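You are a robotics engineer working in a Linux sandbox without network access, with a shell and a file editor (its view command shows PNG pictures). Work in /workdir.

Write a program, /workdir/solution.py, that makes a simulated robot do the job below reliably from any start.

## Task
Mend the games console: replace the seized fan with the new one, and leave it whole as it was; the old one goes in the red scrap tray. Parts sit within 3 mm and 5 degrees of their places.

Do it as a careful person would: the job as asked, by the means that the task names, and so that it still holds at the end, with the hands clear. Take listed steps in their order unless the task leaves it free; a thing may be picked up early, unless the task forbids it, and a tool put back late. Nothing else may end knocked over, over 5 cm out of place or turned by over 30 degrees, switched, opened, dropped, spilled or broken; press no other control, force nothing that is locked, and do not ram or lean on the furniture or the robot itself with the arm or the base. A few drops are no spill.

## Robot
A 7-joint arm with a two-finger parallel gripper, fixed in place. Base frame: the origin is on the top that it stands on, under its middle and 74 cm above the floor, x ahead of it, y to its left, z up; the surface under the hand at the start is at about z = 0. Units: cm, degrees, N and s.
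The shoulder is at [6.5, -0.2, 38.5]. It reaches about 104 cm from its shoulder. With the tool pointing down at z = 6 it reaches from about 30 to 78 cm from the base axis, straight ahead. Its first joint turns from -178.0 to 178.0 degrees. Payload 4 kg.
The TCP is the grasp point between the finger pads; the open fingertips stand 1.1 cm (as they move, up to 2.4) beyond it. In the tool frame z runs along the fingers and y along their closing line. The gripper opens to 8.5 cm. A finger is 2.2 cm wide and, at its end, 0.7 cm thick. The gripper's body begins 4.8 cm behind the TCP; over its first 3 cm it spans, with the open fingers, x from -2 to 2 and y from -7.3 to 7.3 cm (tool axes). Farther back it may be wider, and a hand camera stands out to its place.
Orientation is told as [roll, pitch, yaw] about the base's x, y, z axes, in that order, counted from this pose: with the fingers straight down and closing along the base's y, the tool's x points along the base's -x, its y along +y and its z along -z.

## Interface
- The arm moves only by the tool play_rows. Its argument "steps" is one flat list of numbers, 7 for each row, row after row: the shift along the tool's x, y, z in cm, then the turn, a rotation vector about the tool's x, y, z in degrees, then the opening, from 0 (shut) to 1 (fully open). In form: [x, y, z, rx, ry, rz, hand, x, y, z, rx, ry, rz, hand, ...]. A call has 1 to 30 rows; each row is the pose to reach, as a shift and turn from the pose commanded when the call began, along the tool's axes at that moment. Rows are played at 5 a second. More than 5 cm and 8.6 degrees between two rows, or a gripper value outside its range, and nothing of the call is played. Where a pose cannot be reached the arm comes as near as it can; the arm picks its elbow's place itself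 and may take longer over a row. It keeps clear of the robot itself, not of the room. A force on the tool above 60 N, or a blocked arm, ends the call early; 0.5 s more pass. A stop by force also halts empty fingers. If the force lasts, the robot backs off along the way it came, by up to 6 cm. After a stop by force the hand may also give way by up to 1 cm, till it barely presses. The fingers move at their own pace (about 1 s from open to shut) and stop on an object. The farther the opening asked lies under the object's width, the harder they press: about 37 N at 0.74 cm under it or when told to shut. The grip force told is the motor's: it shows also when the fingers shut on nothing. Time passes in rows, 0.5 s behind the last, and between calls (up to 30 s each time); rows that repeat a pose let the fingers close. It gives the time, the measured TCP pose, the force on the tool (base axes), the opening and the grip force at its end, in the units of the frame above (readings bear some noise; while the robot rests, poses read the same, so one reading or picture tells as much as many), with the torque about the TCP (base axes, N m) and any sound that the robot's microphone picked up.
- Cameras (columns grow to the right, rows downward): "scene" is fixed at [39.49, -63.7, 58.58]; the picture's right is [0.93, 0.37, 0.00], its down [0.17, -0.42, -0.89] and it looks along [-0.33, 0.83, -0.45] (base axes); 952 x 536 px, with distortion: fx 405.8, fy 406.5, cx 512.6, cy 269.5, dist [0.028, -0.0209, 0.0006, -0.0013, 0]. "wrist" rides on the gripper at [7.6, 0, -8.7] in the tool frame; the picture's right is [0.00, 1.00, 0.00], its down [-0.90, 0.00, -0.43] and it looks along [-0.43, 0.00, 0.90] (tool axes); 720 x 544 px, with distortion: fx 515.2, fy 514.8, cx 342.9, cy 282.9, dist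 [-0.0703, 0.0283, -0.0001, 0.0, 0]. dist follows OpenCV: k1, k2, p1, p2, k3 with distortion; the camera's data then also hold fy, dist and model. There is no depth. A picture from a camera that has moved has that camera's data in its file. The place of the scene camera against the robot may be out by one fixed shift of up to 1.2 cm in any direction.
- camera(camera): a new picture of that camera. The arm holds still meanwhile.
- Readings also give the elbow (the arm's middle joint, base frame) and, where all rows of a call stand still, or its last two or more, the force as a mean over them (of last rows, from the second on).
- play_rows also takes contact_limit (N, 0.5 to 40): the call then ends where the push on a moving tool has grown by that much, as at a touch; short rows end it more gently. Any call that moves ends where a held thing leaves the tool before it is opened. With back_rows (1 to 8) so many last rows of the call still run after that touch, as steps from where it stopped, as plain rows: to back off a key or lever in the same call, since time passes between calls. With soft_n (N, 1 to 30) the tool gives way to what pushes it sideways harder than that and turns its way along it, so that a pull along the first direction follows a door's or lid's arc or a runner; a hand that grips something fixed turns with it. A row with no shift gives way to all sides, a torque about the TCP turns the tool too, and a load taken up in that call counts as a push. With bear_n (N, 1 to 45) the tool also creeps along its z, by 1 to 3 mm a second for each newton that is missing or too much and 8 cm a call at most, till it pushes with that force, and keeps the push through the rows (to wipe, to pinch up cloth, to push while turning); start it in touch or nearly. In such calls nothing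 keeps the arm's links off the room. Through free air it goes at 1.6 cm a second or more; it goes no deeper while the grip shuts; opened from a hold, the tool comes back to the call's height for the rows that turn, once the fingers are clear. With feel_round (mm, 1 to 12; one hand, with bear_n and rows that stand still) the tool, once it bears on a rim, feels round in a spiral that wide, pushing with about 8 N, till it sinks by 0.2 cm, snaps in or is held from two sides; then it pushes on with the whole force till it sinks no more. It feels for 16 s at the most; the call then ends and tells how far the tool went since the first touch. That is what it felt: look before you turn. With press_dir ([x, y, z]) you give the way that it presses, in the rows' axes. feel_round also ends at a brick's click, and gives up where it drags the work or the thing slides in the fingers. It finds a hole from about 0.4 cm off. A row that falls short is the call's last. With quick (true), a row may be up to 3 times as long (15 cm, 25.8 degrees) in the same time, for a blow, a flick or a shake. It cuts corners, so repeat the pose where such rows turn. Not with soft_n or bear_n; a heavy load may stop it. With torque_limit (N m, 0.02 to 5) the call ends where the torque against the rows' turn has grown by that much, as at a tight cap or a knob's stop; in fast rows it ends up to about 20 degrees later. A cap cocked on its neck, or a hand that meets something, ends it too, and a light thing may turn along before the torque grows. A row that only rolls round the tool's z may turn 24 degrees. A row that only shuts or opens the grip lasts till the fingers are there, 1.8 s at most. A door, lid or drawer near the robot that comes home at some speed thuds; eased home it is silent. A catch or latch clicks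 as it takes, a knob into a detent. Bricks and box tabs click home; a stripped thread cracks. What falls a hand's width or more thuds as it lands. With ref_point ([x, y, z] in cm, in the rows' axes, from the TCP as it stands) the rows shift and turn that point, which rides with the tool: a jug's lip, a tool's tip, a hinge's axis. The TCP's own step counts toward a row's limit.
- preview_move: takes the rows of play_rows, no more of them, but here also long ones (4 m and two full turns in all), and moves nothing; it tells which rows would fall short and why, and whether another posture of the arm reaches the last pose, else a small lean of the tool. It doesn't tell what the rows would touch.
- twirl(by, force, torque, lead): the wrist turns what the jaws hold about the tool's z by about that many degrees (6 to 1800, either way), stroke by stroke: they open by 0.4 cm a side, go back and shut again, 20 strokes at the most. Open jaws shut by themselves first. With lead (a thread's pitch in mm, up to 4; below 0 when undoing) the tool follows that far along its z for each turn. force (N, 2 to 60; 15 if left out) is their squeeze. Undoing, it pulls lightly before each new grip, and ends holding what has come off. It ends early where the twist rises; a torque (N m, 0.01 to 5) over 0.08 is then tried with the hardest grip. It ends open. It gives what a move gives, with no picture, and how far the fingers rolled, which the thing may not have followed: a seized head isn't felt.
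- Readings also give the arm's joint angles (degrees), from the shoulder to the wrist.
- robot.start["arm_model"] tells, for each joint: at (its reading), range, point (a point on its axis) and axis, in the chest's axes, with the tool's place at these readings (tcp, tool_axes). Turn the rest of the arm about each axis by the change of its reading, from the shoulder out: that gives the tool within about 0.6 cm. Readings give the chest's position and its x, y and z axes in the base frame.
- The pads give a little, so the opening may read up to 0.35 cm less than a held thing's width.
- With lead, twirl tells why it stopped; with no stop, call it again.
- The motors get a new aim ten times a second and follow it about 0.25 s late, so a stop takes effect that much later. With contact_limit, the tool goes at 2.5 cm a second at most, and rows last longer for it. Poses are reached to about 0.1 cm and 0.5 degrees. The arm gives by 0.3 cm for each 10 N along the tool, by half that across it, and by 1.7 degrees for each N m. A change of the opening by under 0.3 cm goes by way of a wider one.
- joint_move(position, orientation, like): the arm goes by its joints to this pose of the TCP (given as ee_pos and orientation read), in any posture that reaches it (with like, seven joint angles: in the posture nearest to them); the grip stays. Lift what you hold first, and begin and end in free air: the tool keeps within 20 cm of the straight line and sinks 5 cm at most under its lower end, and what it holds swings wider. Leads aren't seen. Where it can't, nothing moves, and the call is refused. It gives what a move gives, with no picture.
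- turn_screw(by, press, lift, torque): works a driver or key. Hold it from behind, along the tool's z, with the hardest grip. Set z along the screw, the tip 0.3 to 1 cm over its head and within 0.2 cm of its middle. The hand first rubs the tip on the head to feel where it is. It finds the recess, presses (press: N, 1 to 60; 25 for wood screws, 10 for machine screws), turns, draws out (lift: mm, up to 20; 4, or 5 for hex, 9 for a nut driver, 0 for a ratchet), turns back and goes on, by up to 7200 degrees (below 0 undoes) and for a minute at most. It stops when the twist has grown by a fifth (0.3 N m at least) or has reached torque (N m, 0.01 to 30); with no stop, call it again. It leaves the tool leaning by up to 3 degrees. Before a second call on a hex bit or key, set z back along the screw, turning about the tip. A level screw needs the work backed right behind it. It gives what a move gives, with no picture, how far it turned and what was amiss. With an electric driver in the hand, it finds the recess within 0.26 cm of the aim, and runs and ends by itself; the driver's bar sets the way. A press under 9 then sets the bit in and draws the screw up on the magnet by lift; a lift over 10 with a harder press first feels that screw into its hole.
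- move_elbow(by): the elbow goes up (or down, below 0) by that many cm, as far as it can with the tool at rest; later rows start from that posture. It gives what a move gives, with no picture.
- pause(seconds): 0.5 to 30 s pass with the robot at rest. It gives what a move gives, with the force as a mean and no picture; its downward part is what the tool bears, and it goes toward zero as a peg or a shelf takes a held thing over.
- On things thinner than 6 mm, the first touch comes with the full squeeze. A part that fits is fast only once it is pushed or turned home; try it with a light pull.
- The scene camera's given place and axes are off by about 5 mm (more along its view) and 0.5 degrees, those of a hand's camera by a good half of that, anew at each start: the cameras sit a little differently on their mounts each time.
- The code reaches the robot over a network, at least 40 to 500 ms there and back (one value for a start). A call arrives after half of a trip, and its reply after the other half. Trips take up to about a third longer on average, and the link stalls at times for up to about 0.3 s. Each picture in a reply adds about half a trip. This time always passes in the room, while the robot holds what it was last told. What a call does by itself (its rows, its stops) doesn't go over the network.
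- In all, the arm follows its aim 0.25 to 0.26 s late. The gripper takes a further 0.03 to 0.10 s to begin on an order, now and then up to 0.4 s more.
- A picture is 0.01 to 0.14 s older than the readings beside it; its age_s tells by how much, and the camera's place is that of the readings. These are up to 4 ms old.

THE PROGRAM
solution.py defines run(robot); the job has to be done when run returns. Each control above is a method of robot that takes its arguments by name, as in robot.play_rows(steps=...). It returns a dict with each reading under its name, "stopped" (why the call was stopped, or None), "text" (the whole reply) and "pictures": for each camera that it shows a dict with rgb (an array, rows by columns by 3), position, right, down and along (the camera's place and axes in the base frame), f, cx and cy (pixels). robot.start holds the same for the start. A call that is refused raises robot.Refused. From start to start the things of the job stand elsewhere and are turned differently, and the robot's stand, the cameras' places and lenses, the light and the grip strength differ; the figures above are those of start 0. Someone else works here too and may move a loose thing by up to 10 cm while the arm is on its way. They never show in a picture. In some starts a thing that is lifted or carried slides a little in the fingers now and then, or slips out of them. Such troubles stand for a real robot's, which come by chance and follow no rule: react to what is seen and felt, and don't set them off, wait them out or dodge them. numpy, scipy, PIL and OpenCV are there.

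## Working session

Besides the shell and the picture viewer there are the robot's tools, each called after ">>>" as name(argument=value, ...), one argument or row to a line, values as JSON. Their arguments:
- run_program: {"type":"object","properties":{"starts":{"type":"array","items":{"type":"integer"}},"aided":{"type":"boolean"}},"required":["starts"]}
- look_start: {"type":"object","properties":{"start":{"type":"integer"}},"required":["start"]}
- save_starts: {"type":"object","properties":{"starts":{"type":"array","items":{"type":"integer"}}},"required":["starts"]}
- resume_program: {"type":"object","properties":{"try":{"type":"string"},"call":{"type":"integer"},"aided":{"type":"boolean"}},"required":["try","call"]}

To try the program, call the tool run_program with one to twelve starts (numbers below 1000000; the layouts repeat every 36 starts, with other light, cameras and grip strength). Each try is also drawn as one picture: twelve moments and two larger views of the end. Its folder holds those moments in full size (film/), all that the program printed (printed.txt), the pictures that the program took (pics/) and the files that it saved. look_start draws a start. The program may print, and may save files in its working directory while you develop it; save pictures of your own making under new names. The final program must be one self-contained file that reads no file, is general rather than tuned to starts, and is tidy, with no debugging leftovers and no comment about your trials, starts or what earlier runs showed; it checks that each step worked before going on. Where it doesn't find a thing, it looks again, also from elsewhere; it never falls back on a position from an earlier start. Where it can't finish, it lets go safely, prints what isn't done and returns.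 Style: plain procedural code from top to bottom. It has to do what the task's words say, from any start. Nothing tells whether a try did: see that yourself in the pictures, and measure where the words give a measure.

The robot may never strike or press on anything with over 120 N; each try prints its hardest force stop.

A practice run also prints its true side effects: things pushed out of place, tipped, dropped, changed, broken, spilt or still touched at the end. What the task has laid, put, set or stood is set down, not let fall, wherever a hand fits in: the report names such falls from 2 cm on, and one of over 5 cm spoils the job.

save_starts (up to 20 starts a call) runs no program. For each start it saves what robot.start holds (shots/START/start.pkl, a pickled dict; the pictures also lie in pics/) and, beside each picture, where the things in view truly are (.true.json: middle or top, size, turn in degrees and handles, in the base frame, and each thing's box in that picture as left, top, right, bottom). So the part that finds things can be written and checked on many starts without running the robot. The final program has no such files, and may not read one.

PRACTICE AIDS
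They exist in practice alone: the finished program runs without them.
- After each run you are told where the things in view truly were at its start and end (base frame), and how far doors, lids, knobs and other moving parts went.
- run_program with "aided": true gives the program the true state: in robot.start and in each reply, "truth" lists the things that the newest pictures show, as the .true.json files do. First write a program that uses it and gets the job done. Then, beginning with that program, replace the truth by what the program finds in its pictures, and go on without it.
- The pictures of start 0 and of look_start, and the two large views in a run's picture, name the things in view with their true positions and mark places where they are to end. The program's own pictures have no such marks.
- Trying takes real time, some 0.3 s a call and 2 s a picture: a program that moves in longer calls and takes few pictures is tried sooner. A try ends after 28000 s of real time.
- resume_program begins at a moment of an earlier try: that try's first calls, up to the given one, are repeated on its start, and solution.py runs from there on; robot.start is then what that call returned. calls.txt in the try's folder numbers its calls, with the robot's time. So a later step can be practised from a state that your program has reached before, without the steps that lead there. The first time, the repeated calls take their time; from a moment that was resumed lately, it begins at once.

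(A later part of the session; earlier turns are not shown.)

View /workdir/view/m.png

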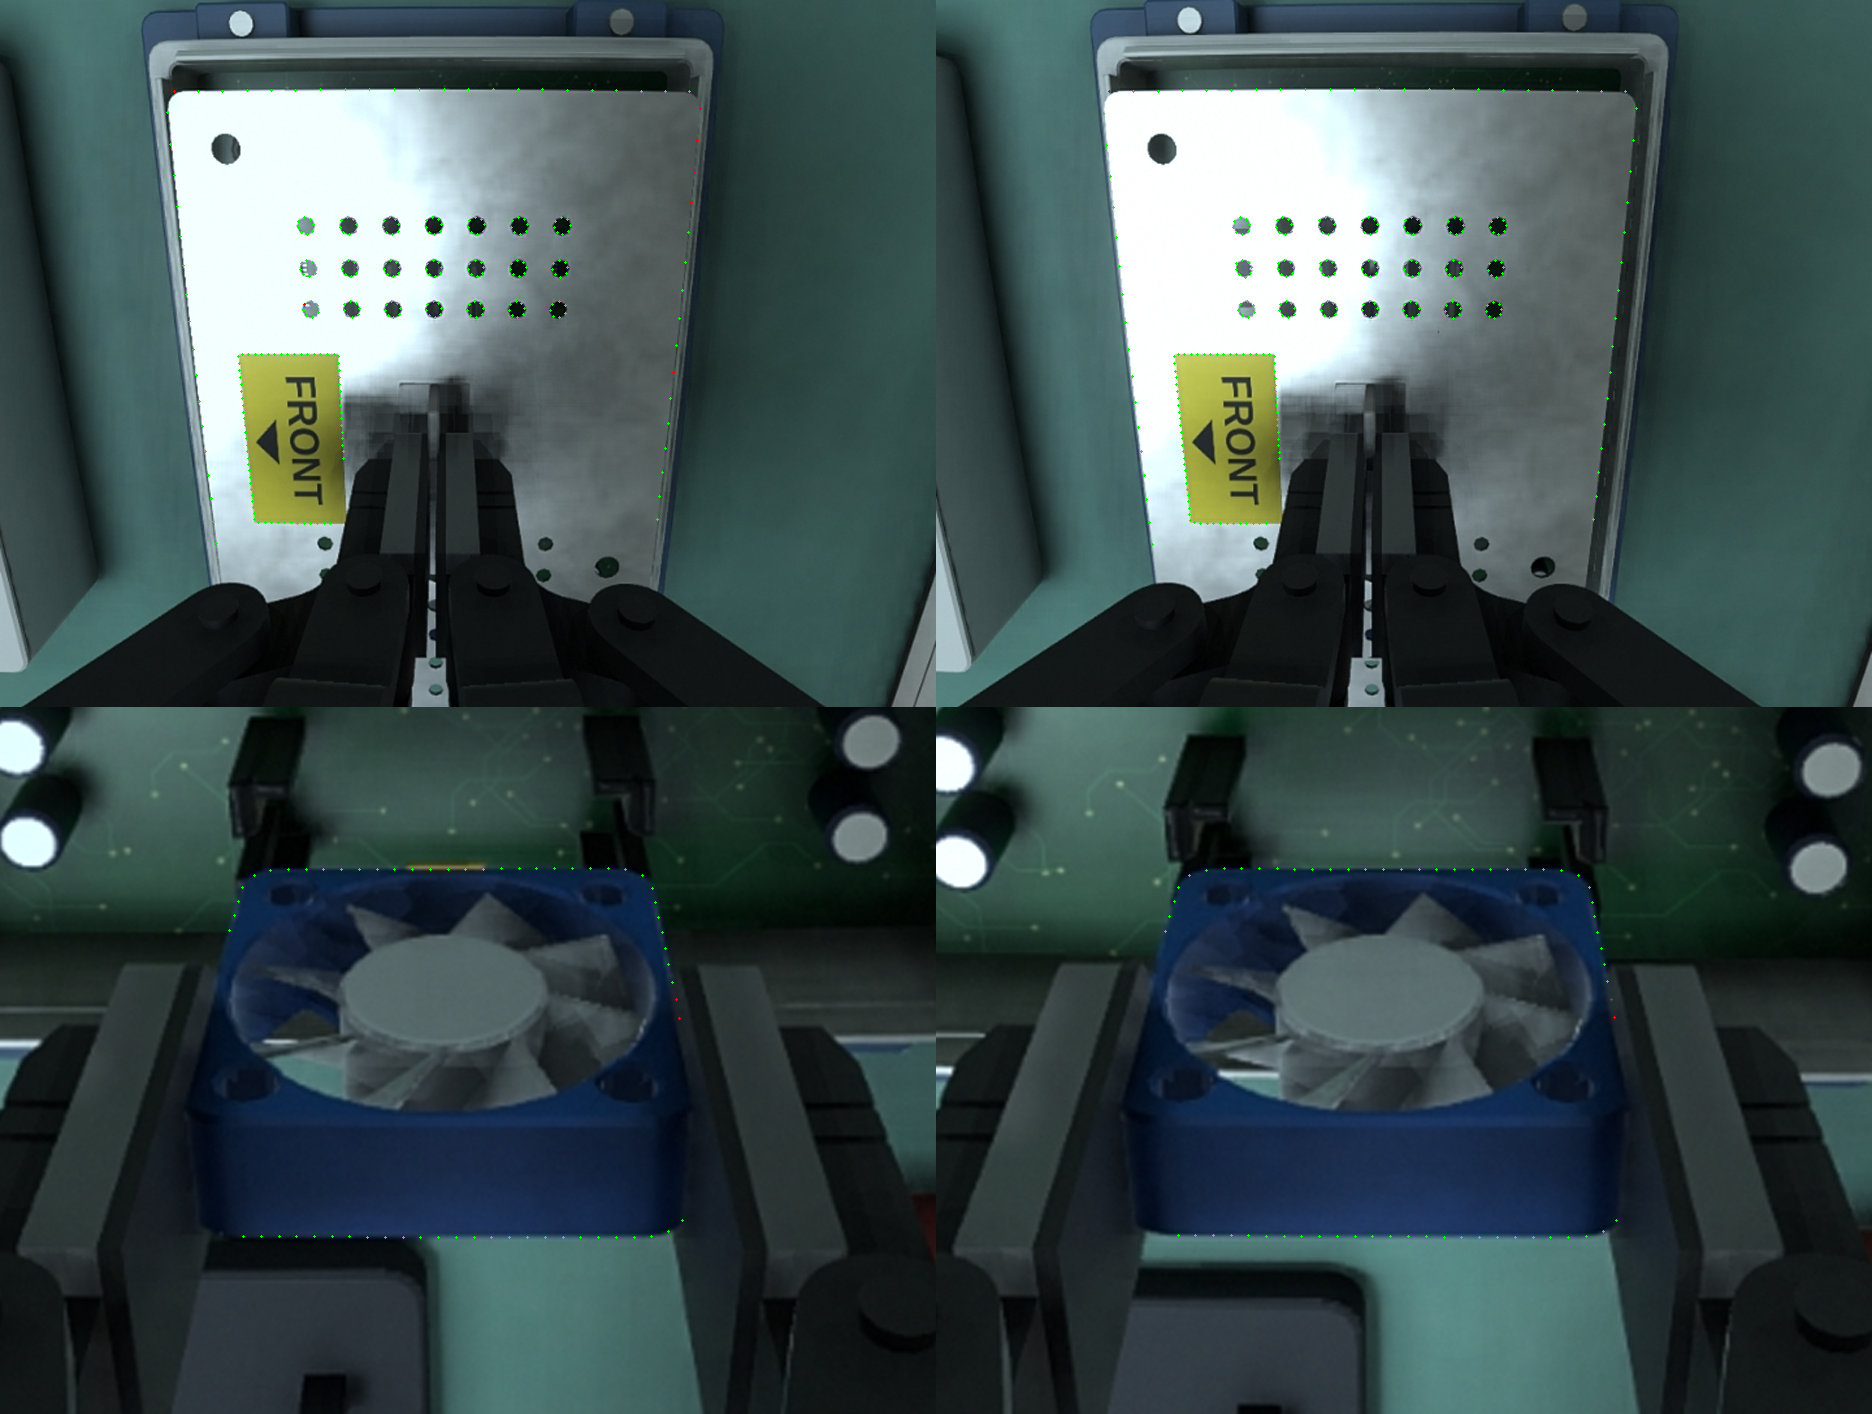

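```bash
cd /workdir && wc -l src/* dev/* && cat src/a_base.py src/b_vision.py
```

```text
  177 src/a_base.py
  154 src/b_vision.py
  148 src/c_world.py
  110 src/d_find.py
  179 src/e_handle.py
  167 src/f_job.py
   71 dev/debug.py
   18 dev/e1.py
   28 dev/e2.py
   34 dev/e3.py
   33 dev/e4.py
   37 dev/e5.py
   18 dev/e6.py
   18 dev/e7.py
   19 dev/e8.py
   27 dev/e9.py
   48 dev/lib.py
   15 dev/x1.py
 1301 total
"""Replace the seized fan of the games console.

Lengths are in cm and angles in degrees; poses are 4 x 4 matrices. The console's frame lies on the
bench under the middle of the lid, with x towards the vent and y towards the back. A fan's x axis
points out of its sticker. Everything is found and lined up with the wrist camera.
"""
from itertools import product
from types import SimpleNamespace

import cv2
import numpy as np
from numpy.linalg import inv, norm
from scipy.spatial.transform import Rotation

now = SimpleNamespace()


class Setback(Exception):
    """A step did not come off."""


# ---------------------------------------------------------------- geometry

def shift(x=0.0, y=0.0, z=0.0):
    pose = np.eye(4)
    pose[:3, 3] = x, y, z
    return pose


def turn(x=0.0, y=0.0, z=0.0):
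    pose = np.eye(4)
    pose[:3, :3] = Rotation.from_rotvec([x, y, z], degrees=True).as_matrix()
    return pose


def nudge(change):
    return shift(*change[:3]) @ turn(*change[3:])


def difference(start, end):
    """The shift and rotation vector that lead from one pose to another, in the first one's axes."""
    step = inv(start) @ end
    return np.r_[step[:3, 3], Rotation.from_matrix(step[:3, :3]).as_rotvec(degrees=True)]


def near(first, second, distance, angle):
    change = difference(first, second)
    return norm(change[:3]) < distance and norm(change[3:]) < angle


def placed(pose, points):
    return np.asarray(points) @ pose[:3, :3].T + pose[:3, 3]


def heading(pose):
    return np.degrees(np.arctan2(pose[1, 0], pose[0, 0]))


def corners(xs, ys, zs):
    return np.array(list(product(xs, ys, zs)), float)


def filled(boxes, pitch=0.6):
    """Points that fill the given boxes, each given by its x, y and z range."""
    return np.vstack([corners(*(np.linspace(a, b, int(abs(b - a) / pitch) + 2) for a, b in box)) for box in boxes])


def rectangle(x, y, z, length, width):
    return corners((x - length / 2, x + length / 2), (y - width / 2, y + width / 2), (z,))


def disc(x, y, z, radius, sides=16):
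    angles = np.arange(sides) * 2 * np.pi / sides
    return np.c_[x + radius * np.cos(angles), y + radius * np.sin(angles), np.full(sides, z)]


# ---------------------------------------------------------------- the parts and the hand

DARK, LIGHT = (-.33, -.34, -.33), (.33, .34, .33)
YELLOW, RED, BLUE = (.5, .5, -1), (1, -.5, -.5), (-.5, -.5, 1)

WIDE_SEARCH = (24, 16, 10, 7, 4, 3, 2, 2)

# An outline is a convex set of points, the colour in which its inside exceeds its surround, and
# the widest search (pixels) in which it is not mistaken for a neighbour.
LID_OUTLINES = [(rectangle(0, -4, 7.7, 6, 2.4), YELLOW, 99), (disc(-6, -4.2, 7.75, 0.9), RED, 99),
                (disc(6, -4.2, 7.75, 0.9), DARK, 99), (rectangle(0, 0.5, 9.32, 8.2, 1.2), DARK, 99),
                (rectangle(0, 0, 7.6, 17.6, 13.6), LIGHT, 99)]
SHIELD_OUTLINES = [(rectangle(-0.4, -2.9, 5.5, 3.8, 2), YELLOW, 99), (rectangle(0.05, 0, 5.5, 14.5, 9.6), LIGHT, 99)]
SHIELD_OUTLINES += [(disc(x, y, 5.5, 0.17, 6), DARK, 4) for x in (-4.8, -4, -3.2, 2, 2.8, 3.6, 4.4, 5.2, 6)
                    for y in np.arange(-2.4, 2.5, 0.8)]
FAN_SHAPE = np.vstack([disc(y, z, x, 0.35)[:, [2, 0, 1]] for x, y, z in corners((-.6, .6), (-1.65, 1.65), (-1.65, 1.65))])

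SHOULDER = np.array([6.0, 0.0, 38.5])
DOWN = turn(y=180)
CAMERA = shift(7.6, 0, -8.7) @ turn(y=-25.5) @ turn(z=90)
FAN_GRIP = shift(z=2.7) @ DOWN
FAN_GRIPS = {'final': (FAN_GRIP, 4.0), 'upright': (FAN_GRIP.copy(), 4.0), 'across': (turn(z=90) @ FAN_GRIP, 1.2),
             'slanted': (turn(y=55) @ shift(z=2.55) @ DOWN, 4.0), 'flat': (turn(y=90) @ shift(z=1.95) @ DOWN, 4.0)}
HAND_BODY = [((-3.8, 3.8), (-4.3, 4.3), (-13, -6.5)), ((-4.7, 4.7), (-4.7, 4.7), (-32, -12)),
             ((6, 10.4), (-1.7, 1.7), (-12.3, -8)), ((-6.5, -3.5), (-2.2, 2.2), (-13, -8.5)),
             ((3, 8.5), (-4.8, 4.8), (-18, -13.5))]


def finger_boxes(width):
    half, tip = width / 2, np.interp(width, (0, 3.4, 5.5, 8.5), (2.4, 2.3, 2.0, 1.1))
    boxes = [(1.1, half, half + 0.75, tip - 3.75, tip), (1.1, half, half + 1.5, tip - 3.75, tip - 0.8),
             (1.4, half, half + 2.7, tip - 6.2, tip - 3.6), (2.0, 0, 0.55 * half + 5, -9, tip - 4.8)]
    return [((-x, x), (side * a, side * b), (back, front)) for side in (-1, 1) for x, a, b, back, front in boxes]


def hand_points(width):
    return np.vstack([filled(finger_boxes(width)), filled(HAND_BODY, 2.0)])


# ---------------------------------------------------------------- moving the arm

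def hand():
    pose = shift(*now.reading['ee_pos'])
    pose[:3, :3] = Rotation.from_euler('xyz', now.reading['orientation'], degrees=True).as_matrix()
    return pose @ DOWN


def polar(pose):
    """A hand pose as bearing, radius and height about the arm's foot, two leans, and the spin of the wrist."""
    x, y = pose[:2, 3] - SHOULDER[:2]
    bearing = np.degrees(np.arctan2(y, x))
    angles = Rotation.from_matrix((turn(z=-bearing) @ pose @ turn(x=180))[:3, :3]).as_euler('XYZ', degrees=True)
    return np.array([bearing, np.hypot(x, y), pose[2, 3], angles[0], -angles[1], angles[2]])


def from_polar(bearing, radius, height, sideways, outward, spin):
    return (shift(*SHOULDER[:2]) @ turn(z=bearing) @ shift(radius, 0, height) @ turn(x=sideways) @ turn(y=-outward)
            @ turn(z=spin) @ turn(x=180))


def stretch(pose):
    """How far the wrist is from the shoulder."""
    return norm(placed(pose, (0, 0, -30.95)) - SHOULDER)


def reachable(pose):
    return 27 < stretch(pose) < 72.3 and abs(polar(pose)[5]) < 142


def play(path, **options):
    """Take the hand through the poses. Tells whether it went all the way without being stopped."""
    for first in range(0, len(path), 20):
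        start = hand()
        rows = [np.r_[difference(start, pose), now.opening / 8.5] for pose in path[first:first + 20]]
        now.reading = now.robot.play_rows(steps=np.ravel(rows).tolist(), **options)
        now.sounds += now.reading['text']
        if now.held:
            now.held.pose = hand() @ now.in_hand
            if now.reading['gripper_width'] < now.width / 2 or 'left the' in str(now.reading['stopped']):
                lost, now.held = now.held, None
                lost.sure = False
                raise Setback(f'the {lost.name} slipped out of the fingers')
        if now.reading['stopped']:
            return False
    return True


def line(start, end, step):
    change = difference(start, end)
    count = int(max(norm(change[:3]) / step, norm(change[3:]) / 7.5)) + 1
    return [start @ nudge(change * (k + 1) / count) for k in range(count)]


def move(goal, step=2.0, **options):
    return play(line(hand(), goal, step), **options)


def set_fingers(opening):
    now.opening = opening
    play([hand()] * 2)


# ---------------------------------------------------------------- pictures

def view_of(picture, width):
    view = SimpleNamespace(lens=picture, image=picture['rgb'].astype(np.float32), told=shift(*picture['position']))
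    view.told[:3, :3] = Rotation.from_matrix(np.c_[picture['right'], picture['down'], picture['along']]).as_matrix()
    view.hand = view.told @ inv(CAMERA)
    covered = np.zeros(view.image.shape[:2], np.uint8)
    for box in finger_boxes(width):
        cv2.fillConvexPoly(covered, cv2.convexHull(project(view, placed(view.hand, corners(*box))).astype(np.int32)), 1)
    view.clear = 1 - cv2.dilate(covered, np.ones((7, 7), np.uint8))
    return view


def look():
    return view_of(now.robot.camera(camera='wrist')['pictures']['wrist'], now.reading['gripper_width'])


def project(view, points, mount=None):
    lens = view.lens
    seen = placed(inv(view.told @ (now.mount if mount is None else mount)), points)
    x, y = seen[..., 0] / np.maximum(seen[..., 2], 0.5), seen[..., 1] / np.maximum(seen[..., 2], 0.5)
    k1, k2, p1, p2, k3 = lens['dist']
    r2 = np.minimum(x * x + y * y, 1.5)
    gain = 1 + r2 * (k1 + r2 * (k2 + r2 * k3)) + 2 * (p1 * y + p2 * x)
    return np.stack([lens['f'] * (x * gain + p2 * r2) + lens['cx'], lens['fy'] * (y * gain + p1 * r2) + lens['cy']], -1)


def rays(view, pixels):
    """The camera's place, and the directions in which it sees these pixels."""
    lens, camera = view.lens, view.told @ now.mount
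    matrix = np.array([[lens['f'], 0, lens['cx']], [0, lens['fy'], lens['cy']], [0, 0, 1]])
    flat = cv2.undistortPoints(np.asarray(pixels, float).reshape(-1, 1, 2), matrix, np.asarray(lens['dist'], float))
    return camera[:3, 3], np.c_[flat[:, 0], np.ones(len(flat))] @ camera[:3, :3].T


def at_height(view, pixels, height):
    eye, directions = rays(view, pixels)
    return eye + directions * (height - eye[2]) / np.minimum(directions[:, 2:], -0.05)


def sample(image, pixels):
    """The image's values at a row or a grid of pixels; zero outside it."""
    grid = np.asarray(pixels, np.float32).reshape(-1, pixels.shape[-2], 2)
    return cv2.remap(image, grid, None, cv2.INTER_LINEAR).reshape(pixels.shape[:-1] + image.shape[2:])


def tints(view):
    """Logarithms of red over green, blue over green and brightness, against the white of the lid."""
    red, green, blue = np.log((cv2.GaussianBlur(view.image, (0, 0), 1) + 3) / now.white).transpose(2, 0, 1)
    return red - green, blue - green, (red + green + blue) / 3


def blobs(mask, least):
    mask = cv2.morphologyEx(mask.astype(np.uint8), cv2.MORPH_CLOSE, np.ones((5, 5), np.uint8))
    found = cv2.findContours(mask, cv2.RETR_EXTERNAL, cv2.CHAIN_APPROX_NONE)[0]
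    return [contour[:, 0] for contour in found if cv2.contourArea(contour) > least]


def box_around(points):
    """The level pose, length and width of the smallest rectangle round the points."""
    (x, y), (length, width), angle = cv2.minAreaRect(points[:, :2].astype(np.float32))
    return shift(x, y) @ turn(z=angle + 90 * (length < width)), max(length, width), min(length, width)


# ---------------------------------------------------------------- fitting outlines to pictures

def edges(view, pose, outlines, search):
    """Points along the outlines as this view has them, each with the nearby edge of the right colour."""
    rows = []
    for points, colour, widest in outlines:
        if search <= widest:
            pixels = project(view, placed(pose, points))
            ring = cv2.convexHull(pixels.astype(np.float32), returnPoints=False)[:, 0]
            after = np.roll(ring, -1)
            along = pixels[after] - pixels[ring]
            lengths = norm(along, axis=1) + 1e-9
            count = int(np.clip(lengths.sum() / 5, 5, 90))
            spots = np.interp((np.arange(count) + 0.5) / count * lengths.sum(), np.r_[0, np.cumsum(lengths)],
                              np.arange(len(ring) + 1))
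            side, share = spots.astype(int), spots[:, None] % 1
            rows.append(np.c_[points[ring[side]] * (1 - share) + points[after[side]] * share,
                              along[side, ::-1] * (1, -1) / lengths[side, None], np.tile(colour, (count, 1))])
    points, normals, colours = np.hsplit(np.vstack(rows), (3, 5))
    pixels = project(view, placed(pose, points))
    steps = np.arange(-search - 1.5, search + 1.6, 0.5)
    tracks = pixels[:, None] + steps[:, None] * normals[:, None]
    strips = sample(view.image, tracks)
    profiles = np.einsum('ijk,ik->ij', strips, colours)
    drops = profiles[:, :-4] - profiles[:, 4:]
    best = 1 + (drops[:, 1:-1] * (1 - 0.5 * (steps[3:-3] / search) ** 2)).argmax(1)
    before, peak, behind = (drops[np.arange(len(best)), best + k] for k in (-1, 0, 1))
    gaps = steps[best + 2] + 0.25 * np.clip((behind - before) / np.maximum(2 * peak - before - behind, 1e-6), -2, 2)
    visible = sample(view.clear, tracks).min(1) > 0
    found = peak > 2.5 + 0.05 * strips.mean((1, 2))
    return SimpleNamespace(points=points[visible], normals=normals[visible], gaps=gaps[visible], found=found[visible],
                           pixels=(pixels + gaps[:, None] * normals)[visible], colours=colours[visible])


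def fit(outlines, pose, views, play=(1, 1, 1, 5, 5, 5), searches=(12, 8, 5, 3, 2, 2), mount_play=None):
    """Shift and turn the pose, within about that play, till the outlines lie on the pictures' edges.

    With mount_play the camera's place on the wrist is corrected too. Returns the pose and the share of
    the outlines that the pictures bear out.
    """
    spread = np.r_[play, () if mount_play is None else mount_play]
    change, mount = np.zeros(len(spread)), now.mount

    def misses(trial):
        moved, held = pose @ nudge(trial[:6]), mount if mount_play is None else mount @ nudge(trial[6:])
        return np.concatenate([((project(view, placed(moved, e.points), held) - e.pixels) * e.normals).sum(1)[e.found]
                               for view, e in zip(views, matches)])

    for search in searches:
        matches = [edges(view, pose @ nudge(change[:6]), outlines, search) for view in views]
        miss = misses(change)
        if len(miss) < 12:
            return pose, 0.0
        slopes = np.array([misses(change + step) - miss for step in np.eye(len(change)) * 1e-3]).T / 1e-3
        step = np.zeros(len(change))
        for scale in np.maximum(0.5, np.array([1, 0.5, 0.25, 0.25]) * search):
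            weighted = slopes.T / (scale ** 2 + (miss + slopes @ step) ** 2) * min(1, 100 / len(miss))
            step = -np.linalg.solve(weighted @ slopes + np.diag(spread ** -2.0), weighted @ miss + change / spread ** 2)
        change += step
        if mount_play is not None:
            now.mount = mount @ nudge(change[6:])
    good = np.concatenate([e.found & (abs(e.gaps) < 1.2) for e in matches])
    colours = np.vstack([e.colours for e in matches])
    shares = [good[(colours == colour).all(1)].sum() / ((colours == colour).all(1).sum() + 3)
              for colour in np.unique(colours, axis=0)]
    return pose @ nudge(change[:6]), float(np.mean(shares))


def find_by_label(outlines, views):
    """The best level match of a lid or shield, starting from each yellow patch that could be its label."""
    label = outlines[0][0]
    middle, (length, width, _) = label.mean(0), np.ptp(label, axis=0)
    best = None, 0.0
    for view in views:
        red, blue, _ = tints(view)
        for contour in blobs((blue < -0.4) & (red + blue < -0.35) & (abs(red) < 0.3), 120):
            spot, seen_length, seen_width = box_around(at_height(view, contour, middle[2]))
            eye = (view.told @ now.mount)[2, 3]
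            height = eye - (eye - middle[2]) * length / seen_length
            if abs(seen_width / seen_length * length / width - 1) > 0.25 or not -4 < height < 14:
                continue
            spot = box_around(at_height(view, contour, height))[0]
            for flip in (0, 180):
                guess = shift(z=height) @ spot @ turn(z=flip) @ shift(*-middle)
                pose, share = fit(outlines, guess, [view], (2, 2, 2, 2, 2, 8), (20, 14, 10, 6, 4, 3, 2, 2))
                if share > best[1]:
                    best = pose, share
    return best
```

```bash
cd /workdir && cat src/c_world.py src/d_find.py
```

```text
# ---------------------------------------------------------------- the map of the bench

CELL = 0.25
BENCH = corners(np.arange(-30, 50, CELL), np.arange(-45, 35, CELL), (0,)).reshape(320, 320, 3)


def cells(points):
    return np.clip(np.round((placed(inv(now.console), points) - BENCH[0, 0])[..., :2] / CELL), 0, 319).astype(int)


def round_patch(radius):
    return cv2.getStructuringElement(cv2.MORPH_ELLIPSE, (2 * int(radius / CELL) + 1,) * 2)


def map_bench(views, middle=(0, 0, 0), radius=np.inf):
    """Note which cells around the middle are bare bench in one of the views."""
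    points = placed(now.console, BENCH)
    seen, bare = np.zeros((2, 320, 320), bool)
    for view in views:
        red, blue, _ = tints(view)
        like_bench = np.hypot(red - now.bench_tint[0], blue - now.bench_tint[1]) < 0.16
        pixels = project(view, points)
        seen |= sample(view.clear, pixels) > 0
        bare |= sample(view.clear * like_bench, pixels) > 0
    fresh = seen & (norm(points[..., :2] - np.asarray(middle)[:2], axis=2) < radius)
    now.taken[fresh] = cv2.medianBlur(np.uint8(~bare), 3)[fresh]


def terrain(without=None, margin=0.0):
    """The height of things on the bench. Unknown ones count as low if narrow and as tall if wide."""
    heights = np.zeros((320, 320), np.float32)
    known, low = np.zeros_like(now.taken), now.taken.copy()
    for part in now.parts:
        for box in part.boxes if part.pose is not None and part is not now.held else ():
            points = placed(part.pose, corners(*box))
            patch = cv2.fillConvexPoly(np.zeros_like(known), cv2.convexHull(cells(points)[:, ::-1].astype(np.int32)), 1)
            known |= patch
            if part is without:
                low &= 1 - cv2.dilate(patch, round_patch(0.5))
            else:
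                heights = np.maximum(heights, patch * np.float32(points[:, 2].max()))
    regions = cv2.connectedComponents(1 - now.taken)[1]
    open_bench = regions == np.bincount(regions[regions > 0], minlength=2)[1:].argmax() + 1
    wide = cv2.morphologyEx(~open_bench & (1 - known), cv2.MORPH_OPEN, round_patch(5))
    rising = np.minimum(2 * CELL * cv2.distanceTransform(wide, cv2.DIST_L2, 3), 27)
    return cv2.dilate(np.maximum.reduce([heights, rising, np.float32(1.9) * low]), round_patch(margin))


def load_points():
    """Points of the hand and of what it holds, in the hand's axes."""
    if not now.held:
        return hand_points(now.opening)
    return np.vstack([hand_points(now.width), placed(now.in_hand, filled(now.held.boxes))])


def headroom(pose, points, heights):
    points = placed(pose, points)
    return (points[:, 2] - heights[tuple(cells(points).T)]).min()


def travel(goal):
    """Swing the hand round to the goal, just high enough to pass over everything on the way."""
    start, heights, points = hand(), terrain(margin=1.25), load_points()
    first = polar(start)
    first[5] += 360 * round((now.reading['joint angles'][6] - first[5]) / 360)
    change = polar(goal) - first
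    count = int(max(norm(goal[:3, 3] - start[:3, 3]) / 2.2, norm(change[3:]) / 6, abs(change[0] + change[5]) / 6)) + 2
    path = [from_polar(*(first + change * share)) for share in np.linspace(0, 1, count)]
    needs = np.array([1.2 - headroom(pose, points, heights) for pose in path])
    lifts = [max(0, (needs - 1.5 * np.maximum(abs(np.arange(count) - k) - 1, 0)).max()) for k in range(count)]
    stations = [start] + [shift(z=lift) @ pose for lift, pose in zip(lifts, path)] + [goal]
    rows = [pose for a, b in zip(stations, stations[1:]) if not near(a, b, 0.01, 0.1)
            for pose in line(a, b, 2.5 if now.held else 4.0)]
    if not play(rows) or not near(hand(), goal, 1.0, 4):
        raise Setback('the hand did not get to its place')


def viewpoint(target, distance, spin, outward=0.0, raised=5.0):
    """The hand pose whose camera has the target at this distance, that many degrees above the picture's middle."""
    camera = from_polar(*polar(shift(*target) @ DOWN)[:3], 0, outward, spin) @ shift(*-CAMERA[:3, 3]) @ CAMERA
    return camera @ turn(x=raised) @ shift(z=-distance) @ turn(x=-raised) @ inv(CAMERA)


def look_at(target, distance, spins, raised=5.0):
    """One view of the target for each spin of the wrist, from as near as there is room."""
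    now.opening = 0 if now.held else 8.5
    views, heights, points = [], terrain(margin=1.25), load_points()
    for spin in sorted(spins, reverse=bool(polar(hand())[5] > 0)):
        for extra, outward in product((0, 4, 8, 14, 22), (0, 10, 20, 30)):
            pose = viewpoint(target, distance + extra, spin, outward, raised)
            if reachable(pose) and headroom(pose, points, heights) > 1.2:
                travel(pose)
                views.append(look())
                break
    return views


# ---------------------------------------------------------------- finding things

def find_console():
    """Sweep the camera along the bench till it sees the lid."""
    move(shift(z=max(0, 39 - hand()[2, 3])) @ hand())
    start = polar(hand())[0]
    for outward, swing in product((35, 15), (0, -35, 35, -70, 70, -105, 105)):
        travel(from_polar(np.clip(start + swing, -165, 165), 48, 39, 0, outward, 0))
        now.reading = now.robot.move_elbow(by=20)
        found, share = find_by_label(LID_OUTLINES, [look()])
        if share > 0.65 and abs(found[2, 3]) < 2:
            return shift(*found[:2, 3]) @ turn(z=heading(found))
    raise Setback('the console was not found')


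def learn_colours(views):
    """Take the lid's top as white, and the commonest tint in front of the console as the bench's."""
    top = placed(now.console, filled([((-7, 7), (3.5, 6), (7.7, 7.7)), ((-8, -5.5), (-2, 6), (7.7, 7.7))]))
    colours = np.vstack([sample(view.image, project(view, top)) for view in views])
    colours = colours[(colours.max(1) < 250) & (colours.min(1) > 60)]
    if len(colours) > 20:
        now.white = np.float32(np.median(colours / colours[:, 1:2], axis=0) * np.median(colours[:, 1]))
    front = placed(now.console, filled([((-10, 30), (-30, -10), (0, 0))], 1))
    seen = [sample(np.dstack(tints(view)[:2]), project(view, front))[sample(view.clear, project(view, front)) > 0]
            for view in views]
    now.bench_tint = np.median(np.vstack(seen), axis=0)


def survey():
    """Look straight down on the working area from four places, and map it."""
    views, now.opening = [], 0 if now.held else 8.5
    for x, y in ((0, 8), (24, 8), (24, -20), (0, -20)):
        travel(viewpoint(placed(now.console, (x, y, 0)), 48, 0, 25.5, 0))
        views.append(look())
    if now.bench_tint is None:
        learn_colours(views)
    map_bench(views)
    return views


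def calibrate():
    """From several sides, measure the console's place and the camera's place on the wrist together."""
    middle = placed(now.console, (0, 0, 7.7))
    views = look_at(middle, 27, (-110, -40, 40, 110))
    pose, share = fit(LID_OUTLINES, now.console, views, (1, 1, .03, .03, .03, 3), (20, 12, 8, 5, 3, 2, 2, 2),
                      mount_play=(.4, .4, .4, .4, .4, .4))
    if share < 0.7:
        raise Setback('the console could not be measured')
    now.console = shift(*pose[:2, 3]) @ turn(z=heading(pose))


def find_tray(views):
    """The pose of the red patch that is most nearly as large as the tray's rim, if there is one."""
    best, least = None, 2.5
    for view in views:
        for contour in blobs(tints(view)[0] > 0.45, 1500):
            pose, length, width = box_around(at_height(view, contour, 2.3))
            if abs(length - 11) + abs(width - 9) < least:
                best, least = pose, abs(length - 11) + abs(width - 9)
    return best


def fan_pixels(fan, view):
    red, blue, light = tints(view)
    if fan.outlines[0][1] == BLUE:
        mask = (blue - red > 0.7) & (blue > 0.25)
    else:
        mask = (light < -1.1) & (blue - red < -0.08) & (red > -0.05) & (red < 0.45)
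    return cv2.morphologyEx(view.clear * mask, cv2.MORPH_OPEN, np.ones((2, 2), np.uint8))


def fan_spots(fan, views):
    """Up to three places where the views show much of the fan's colour, the likeliest first."""
    points = placed(now.console, BENCH + (0, 0, 2))
    votes = np.mean([sample(np.float32(fan_pixels(fan, view)), project(view, points)) for view in views], axis=0)
    votes = cv2.GaussianBlur(votes, (0, 0), 2 / CELL) * (terrain(fan) < 10)
    spots = []
    while len(spots) < 3 and votes.max() > 0.012:
        spots.append(points[np.unravel_index(votes.argmax(), votes.shape)])
        votes[norm(points - spots[-1], axis=2) < 7] = 0
    return spots


def sticker_evidence(pose, views):
    """Positive if the views bear out that the yellow sticker is on the side of the pose's x axis."""
    evidence = 0.0
    for view, side in product(views, (-1, 1)):
        eye = (inv(pose) @ view.told)[:3, 3]
        hub = project(view, placed(pose, disc(0, 0, 0.55 * side, 0.45)[:, [2, 0, 1]]))
        yellow = (sample(tints(view)[1], hub) < -0.45).mean()
        evidence += side * max(0, side * eye[0] / norm(eye) - 0.15) * (yellow - 0.25)
    return evidence


def fit_fan(fan, spot, views):
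    """The fan's pose near this spot, whether it stands, leans or lies, and the share of its outline seen."""
    matrix, vector = 0.01 * np.eye(3), 0.01 * spot
    for view in views:
        pixels = np.argwhere(fan_pixels(fan, view))[:, ::-1]
        if len(pixels):
            pixels = pixels[norm(at_height(view, pixels, spot[2]) - spot, axis=1) < 4.5]
        if len(pixels) > 100:
            eye, (ray,) = rays(view, cv2.minAreaRect(np.float32(pixels))[0])
            across = np.eye(3) - np.outer(ray, ray) / (ray @ ray)
            matrix, vector = matrix + across, vector + across @ eye
    middle = shift(*np.linalg.solve(matrix, vector))
    guesses = [middle @ turn(z=yaw) for yaw in range(0, 180, 20)] + [middle @ turn(z=yaw) @ turn(y=90) for yaw in (0, 30, 60)]
    pose, share = max((fit(fan.outlines, guess, views, (1, 1, 1, 15, 10, 15), (20, 14, 10, 7, 5, 3, 2, 2))
                       for guess in guesses), key=lambda result: result[1])
    return pose @ turn(z=180 * (sticker_evidence(pose, views) < 0)), share


def search(part):
    """Find a part anew: first round the place where it was last, then from above the whole bench."""
    last, part.pose = part.pose, None
    for wide in (False, True) if last is not None else (True,):
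        if wide:
            views = survey()
        else:
            views = look_at((*last[:2, 3], 3), 36, (-50, 50))
            map_bench(views, last[:3, 3], 14)
        if examine(part, views):
            return
    part.pose = last
    raise Setback(f'the {part.name} was not found')


def examine(part, views):
    """Look closely wherever the views seem to show the part. Tells whether it was found."""
    if part.grip is FAN_GRIP:
        for spot in fan_spots(part, views):
            if examine_fan(part, spot):
                return True
        return False
    pose, share = find_by_label(part.outlines, views)
    if share > 0.4:
        views = look_at((pose @ part.grip)[:3, 3], 28, (-70, 0, 70))
        pose, share = fit(part.outlines, pose, views, (2, 2, 2, 10, 10, 5), WIDE_SEARCH)
    if share > 0.6:
        part.pose, part.sure = pose, True
    return share > 0.6


def examine_fan(fan, spot):
    views = look_at(spot, 20, (-100, 0, 100))
    pose, share = fit_fan(fan, spot, views) if len(views) > 1 else (None, 0)
    if share > 0.5:
        fan.pose, fan.sure = pose, True
        map_bench(views, spot, 7)
    return share > 0.5


def confirm(part, play=(0.5, 0.5, 0.15, 1, 1, 4)):
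    """Check with a new picture that the part is where it is thought to be, and refine its pose."""
    pose, share = fit(part.outlines, part.pose, [look()], play, WIDE_SEARCH)
    part.sure = share > 0.5 and near(pose, part.pose, 1.2, 12)
    if not part.sure:
        raise Setback(f'the {part.name} is not where it was')
    part.pose = pose
```

```bash
cd /workdir && cat src/e_handle.py src/f_job.py
```

```text
# ---------------------------------------------------------------- taking and putting

def back_off():
    move(hand() @ shift(z=-4))


def let_go():
    now.held = None
    set_fingers(now.width + 1.6)
    back_off()


def take(part, grip, width, by_eye=True):
    """Grip the part. The grip is the hand's pose in the part's axes, and width what the fingers then span."""
    now.opening = width + 1.6
    travel(part.pose @ grip @ shift(z=-4))
    if by_eye:
        confirm(part)
    move(part.pose @ grip @ shift(z=-2.2))
    for back, step in ((0.8, 0.5), (0, 0.4)):
        if not move(part.pose @ grip @ shift(z=-back), step, contact_limit=4):
            part.sure = False
            back_off()
            raise Setback(f'the fingers met something beside the {part.name}')
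    if by_eye and part.grip is not FAN_GRIP:
        confirm(part)
        part.home = part.pose if part.home is None else part.home
    set_fingers(0)
    now.width = width
    if not max(width - 0.5, 0.1) < now.reading['gripper_width'] < width + 0.35:
        part.sure = False
        let_go()
        raise Setback(f'the fingers missed the {part.name}')
    now.held, now.in_hand, now.grip = part, inv(hand()) @ part.pose, grip


def check_hold():
    """See how the part sits in the fingers now: it may have slid or swung between the pads."""
    part, view = now.held, look()
    axes = inv(now.in_hand)
    outlines = [(placed(now.in_hand, points), *rest) for points, *rest in part.outlines]
    pose, share = fit(outlines, hand(), [view], (0.5, 0.1, 0.5, 1, 5, 1), (8, 5, 3, 2, 2))
    if share < 0.75:
        slid = [fit(outlines, hand() @ shift(x, 0, z + 1.5) @ turn(y=swing) @ shift(z=-1.5), [view],
                    (0.5, 0.1, 0.5, 1, 5, 1), WIDE_SEARCH) for x, z, swing in product((-0.6, 0, 0.6), (0, 0.7), (-10, 0, 10))]
        pose, share = max([(pose, share + 0.1)] + slid, key=lambda result: result[1])
    if share > 0.5:
        part.pose = pose @ inv(axes)
        now.in_hand = inv(hand()) @ part.pose
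    return share > 0.5


def hand_for(goal, above=0.0):
    """The hand pose that holds the part so far above the goal."""
    return shift(z=above) @ goal @ inv(now.in_hand)


def height_over(goal):
    return (now.held.pose - goal)[2, 3]


def set_down(goal):
    """Lower the held part till it rests at the goal, and let it go."""
    part = now.held
    travel(hand_for(goal, 2.5))
    check_hold()
    move(hand_for(goal, 2.0))
    if move(hand_for(goal, 0.7), 0.5, contact_limit=3):
        move(hand_for(goal, -0.8), 0.25, contact_limit=2)
    if height_over(goal) > 0.7:
        now.taken[norm(placed(now.console, BENCH)[..., :2] - goal[:2, 3], axis=2) < 5] = 1
        move(hand_for(goal, 4))
        raise Setback(f'something is in the way of the {part.name}')
    part.pose = goal
    let_go()


def press(force, rows, **options):
    play([hand()] * rows, bear_n=force, press_dir=(-hand()[2, :3]).tolist(), **options)


def insert(entry):
    """Line the held part up by eye over its home, which it enters from the given height, and lower it in."""
    part, home = now.held, now.held.home
    travel(hand_for(home, entry + 1.5))
    for x, y in ((0, 0), (0, 0), (0.12, 0), (-0.12, 0), (0, 0.12), (0, -0.12), (0.2, 0.2), (-0.2, -0.2)):
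        goal = home @ shift(x, y)
        for above in (1.1, 0.7, 0.35):
            if not check_hold():
                raise Setback(f'the {part.name} cannot be made out in the fingers')
            move(hand_for(goal, entry + above), 0.5)
        if move(hand_for(goal, entry - 0.4), 0.25, contact_limit=3):
            move(hand_for(goal, -0.5), 0.3, contact_limit=3)
        if height_over(home) > 0.2:
            press(6, 10, soft_n=1)
        if height_over(home) < 0.3:
            return
        move(shift(z=entry + 1.5 - height_over(home)) @ hand(), 0.7)
    raise Setback(f'the {part.name} does not go into its place')


def check_home(part):
    pose, share = fit(part.outlines, part.home, [look()], (0.3, 0.3, 0.3, 2, 2, 2), (5, 3, 2, 2))
    part.sure = share > 0.5 and near(pose, part.home, 0.3, 3)
    if not part.sure:
        raise Setback(f'the {part.name} does not sit in its place')
    part.pose = part.home


def free_spots(length, width, room, towards):
    """Level poses where a rectangle has that much bare bench round it, the nearest to a point first."""
    heights, points = terrain(), placed(now.console, BENCH)
    if now.new_fan.pose is not None and now.held is not now.new_fan and length > 4:
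        heights[norm(points[..., :2] - now.new_fan.pose[:2, 3], axis=2) < 5.5] = 4
    gaps = CELL * cv2.distanceTransform(np.pad(np.uint8(heights[1:-1, 1:-1] == 0), 1), cv2.DIST_L2, 5)
    gaps = cv2.erode(gaps, np.ones((int(length / CELL), int(width / CELL)), np.uint8))
    spots = points[::8, ::8][gaps[::8, ::8] >= room]
    return [shift(*spot) @ turn(z=heading(now.console)) for spot in spots[norm(spots - towards, axis=1).argsort()]]


def usable(goal, points, heights):
    """Whether the hand reaches the goal and has room there and on its last stretch."""
    return all(reachable(pose) and headroom(pose, points, heights) > 0.1 for pose in (goal, goal @ shift(z=-4)))


# ---------------------------------------------------------------- getting hold of a fan

def fan_grips(fan, kinds):
    """The grips of these kinds that the fan allows where it is, each with the fan's axes turned to suit it."""
    heights, found = terrain(fan, 0.25), []
    for kind, quarter, flip in product(kinds, (0, 90, 180, 270), (0, 180)):
        grip, width = FAN_GRIPS[kind]
        pose = fan.pose @ turn(x=quarter) @ turn(z=flip)
        goal = pose @ grip
        if goal[2, 2] < -0.7 and not (kind == 'final' and flip):
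            if usable(goal, hand_points(width + 1.6), heights) and not any(near(goal, bad, 1, 20) for bad in now.blocked):
                found.append((kind, pose))
    return sorted(found, key=lambda item: (kinds.index(item[0]), abs(polar(item[1] @ FAN_GRIPS[item[0]][0])[5])))


def take_fan(fan, kind, pose):
    fan.pose = pose
    take(fan, *FAN_GRIPS[kind])


def resting(spot, grip):
    """The fan's pose when it lies at the spot (if gripped flat from above) or else stands there."""
    return spot @ (shift(z=0.6) @ turn(y=-90) if grip is FAN_GRIPS['flat'][0] else shift(z=2))


def staging_place(fan, grip, width):
    """A place with room all round where the fan can be left side-on to the arm, for a new grip."""
    heights, points = terrain(fan, 1.0), hand_points(width + 1.6)
    for room in (8, 5):
        for spot in free_spots(1, 1, room, fan.pose[:3, 3]):
            bearing, radius = polar(spot @ DOWN)[:2]
            for side in (90, -90) if 42 < radius < 62 else ():
                goal = resting(shift(*spot[:3, 3]) @ turn(z=bearing + side), grip)
                if usable(goal @ grip, points, heights):
                    return goal
    raise Setback('there is no room to turn the fan')


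def restage(fan):
    """Move the fan one step nearer to standing free where the hand can take it the right way round."""
    if not now.held:
        lying = abs(fan.pose[2, 0]) > 0.7
        options = fan_grips(fan, ('slanted', 'flat') if lying else ('upright', 'across'))
        if not options:
            fan.sure = False
            raise Setback(f'there is no room to grip the {fan.name}')
        take_fan(fan, *options[0])
    goal = staging_place(fan, now.grip, now.width)
    set_down(goal)
    fan.sure = False
    if not examine_fan(fan, goal[:3, 3]):
        search(fan)


# ---------------------------------------------------------------- the steps of the job

def fetch(part):
    if not now.held:
        if not part.sure:
            search(part)
        take(part, part.grip, part.width)


def park(part):
    """Lift the lid or the shield off and set it down on free bench."""
    (left, right), (front, back), (foot, _) = part.boxes[0]
    fetch(part)
    for room in (3, 1.5):
        for spot in free_spots(right - left, back - front, room, now.console[:3, 3]):
            if stretch(hand_for(spot, 5 - foot)) < 71 and polar(spot @ DOWN)[1] > 36:
                return set_down(spot @ shift(z=-foot))
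    raise Setback(f'there is no room for the {part.name}')


def stand_up(fan):
    for _ in range(4):
        if not now.held and not fan.sure:
            search(fan)
        if not now.held and abs(fan.pose[2, 0]) < 0.7:
            return
        restage(fan)
    raise Setback(f'the {fan.name} does not stand')


def locate_tray(tray):
    for distance in (34, 50):
        pose = find_tray(look_at(tray.pose[:3, 3], distance, (0,), 15))
        if pose is not None:
            break
    else:
        pose = find_tray(survey())
    if pose is None:
        raise Setback('the tray was not found')
    tray.pose = pose


def in_tray(fan, tray):
    x, y, z = (inv(tray.pose) @ fan.pose)[:3, 3]
    return abs(x) < 4.6 and abs(y) < 3.6 and z < 2.9


def scrap(fan, tray):
    """Lift the seized fan out and set it down in the tray."""
    if not now.held:
        if fan.pose is fan.home:
            take(fan, FAN_GRIP, 4.0, by_eye=False)
        else:
            search(fan)
            locate_tray(tray)
            if in_tray(fan, tray):
                return
            options = fan_grips(fan, ('upright', 'flat', 'across'))
            if not options:
                raise Setback(f'there is no room to grip the {fan.name}')
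            take_fan(fan, *options[0])
    locate_tray(tray)
    goals = [resting(tray.pose @ shift(z=0.4) @ turn(z=yaw), now.grip) for yaw in (90, 270)]
    set_down(min(goals, key=lambda goal: abs(polar(goal @ now.grip)[5])))
    locate_tray(tray)
    if not in_tray(fan, tray):
        raise Setback(f'the {fan.name} is not in the tray')


def fit_new_fan(fan):
    """Take the new fan with its sticker away from the camera, and seat it with the sticker to the vent."""
    for _ in range(5):
        if now.held and now.grip is FAN_GRIP:
            break
        if not now.held and not fan.sure:
            search(fan)
        options = [] if now.held else fan_grips(fan, ('final',))
        if options:
            take_fan(fan, *options[0])
        else:
            restage(fan)
    else:
        raise Setback(f'the {fan.name} could not be gripped the right way round')
    insert(1.95)
    let_go()
    check_home(fan)


def fit_shield(shield):
    fetch(shield)
    insert(0.8)
    let_go()
    check_home(shield)


def fit_lid(lid):
    fetch(lid)
    now.sounds = ''
    insert(0.8)
    for force in (12, 16, 22):
        if 'snap' not in now.sounds:
            press(force, 8, soft_n=2)
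    if 'snap' not in now.sounds:
        raise Setback('the lid does not snap home')
    let_go()
    check_home(lid)


def prepare(lid, shield, old_fan, new_fan, tray):
    """Find and measure everything before anything is opened."""
    now.console = lid.pose = find_console()
    views = survey()
    tray.pose = find_tray(views)
    if tray.pose is None:
        raise Setback('the tray was not found')
    calibrate()
    map_bench(views)
    lid.pose = shield.pose = now.parts[0].pose = now.console
    old_fan.pose = old_fan.home = new_fan.home = now.console @ shift(6.2, 0, 3.4)
    if not examine(new_fan, views):
        search(new_fan)


def persist(step, *parts):
    """Carry out a step, beginning it anew after a setback."""
    for tries_left in range(5, -1, -1):
        try:
            return step(*parts)
        except Setback as setback:
            if not tries_left:
                raise
            print('Trying again:', setback)


def new_part(name, boxes, outlines=None, grip=None, width=None):
    return SimpleNamespace(name=name, boxes=boxes, outlines=outlines, grip=grip, width=width, pose=None, home=None, sure=True)


def run(robot):
    case = new_part('case', [((-8.8, 8.8), (-6.8, 6.8), (0, 4)), ((-6.7, 3.1), (-4.3, 4.3), (0, 6.3))])
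    lid = new_part('lid', [((-8.8, 8.8), (-6.8, 6.8), (3.2, 7.8)), ((-4.7, 4.7), (-1.2, 2.2), (7.7, 9.3))],
                   LID_OUTLINES, shift(0, 0.5, 8.0) @ turn(y=8) @ DOWN @ shift(z=-2.3), 3.4)
    shield = new_part('shield', [((-7.3, 7.3), (-4.8, 4.8), (4.6, 5.6)), ((-1.6, 1.6), (-0.1, 0.1), (5.5, 7.2))],
                      SHIELD_OUTLINES, shift(0, 0, 5.85) @ turn(y=8) @ DOWN @ shift(z=-2.4), 0.2)
    old_fan = new_part('seized fan', [((-0.6, 0.6), (-2, 2), (-2, 2))], [(FAN_SHAPE, DARK, 99)], FAN_GRIP)
    new_fan = new_part('new fan', [((-0.6, 0.6), (-2, 2), (-2, 2))], [(FAN_SHAPE, BLUE, 99)], FAN_GRIP)
    tray = new_part('tray', [((-5.5, 5.5), (-4.5, 4.5), (0, 2.5))])
    vars(now).update(robot=robot, reading=robot.start, opening=8.5, held=None, sounds='', blocked=[], mount=np.eye(4),
                     white=np.float32([200, 200, 200]), bench_tint=None, console=np.eye(4), new_fan=new_fan,
                     taken=np.ones((320, 320), np.uint8), parts=[case, lid, shield, old_fan, new_fan, tray])
    steps = [('find the console, the tray and the new fan', prepare, lid, shield, old_fan, new_fan, tray),
             ('stand the new fan up', stand_up, new_fan),
             ('take the lid off', park, lid),
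             ('take the shield off', park, shield),
             ('put the seized fan in the tray', scrap, old_fan, tray),
             ('seat the new fan', fit_new_fan, new_fan),
             ('put the shield back', fit_shield, shield),
             ('put the lid back', fit_lid, lid)]
    try:
        while steps:
            persist(*steps[0][1:])
            steps.pop(0)
        print('The console is mended and closed; the seized fan is in the tray.')
    except (Setback, robot.Refused) as trouble:
        print(f'Stopped: {trouble}. Not done:', '; '.join(step[0] for step in steps))
    move(shift(z=max(0, 24 - hand()[2, 3])) @ hand())
```

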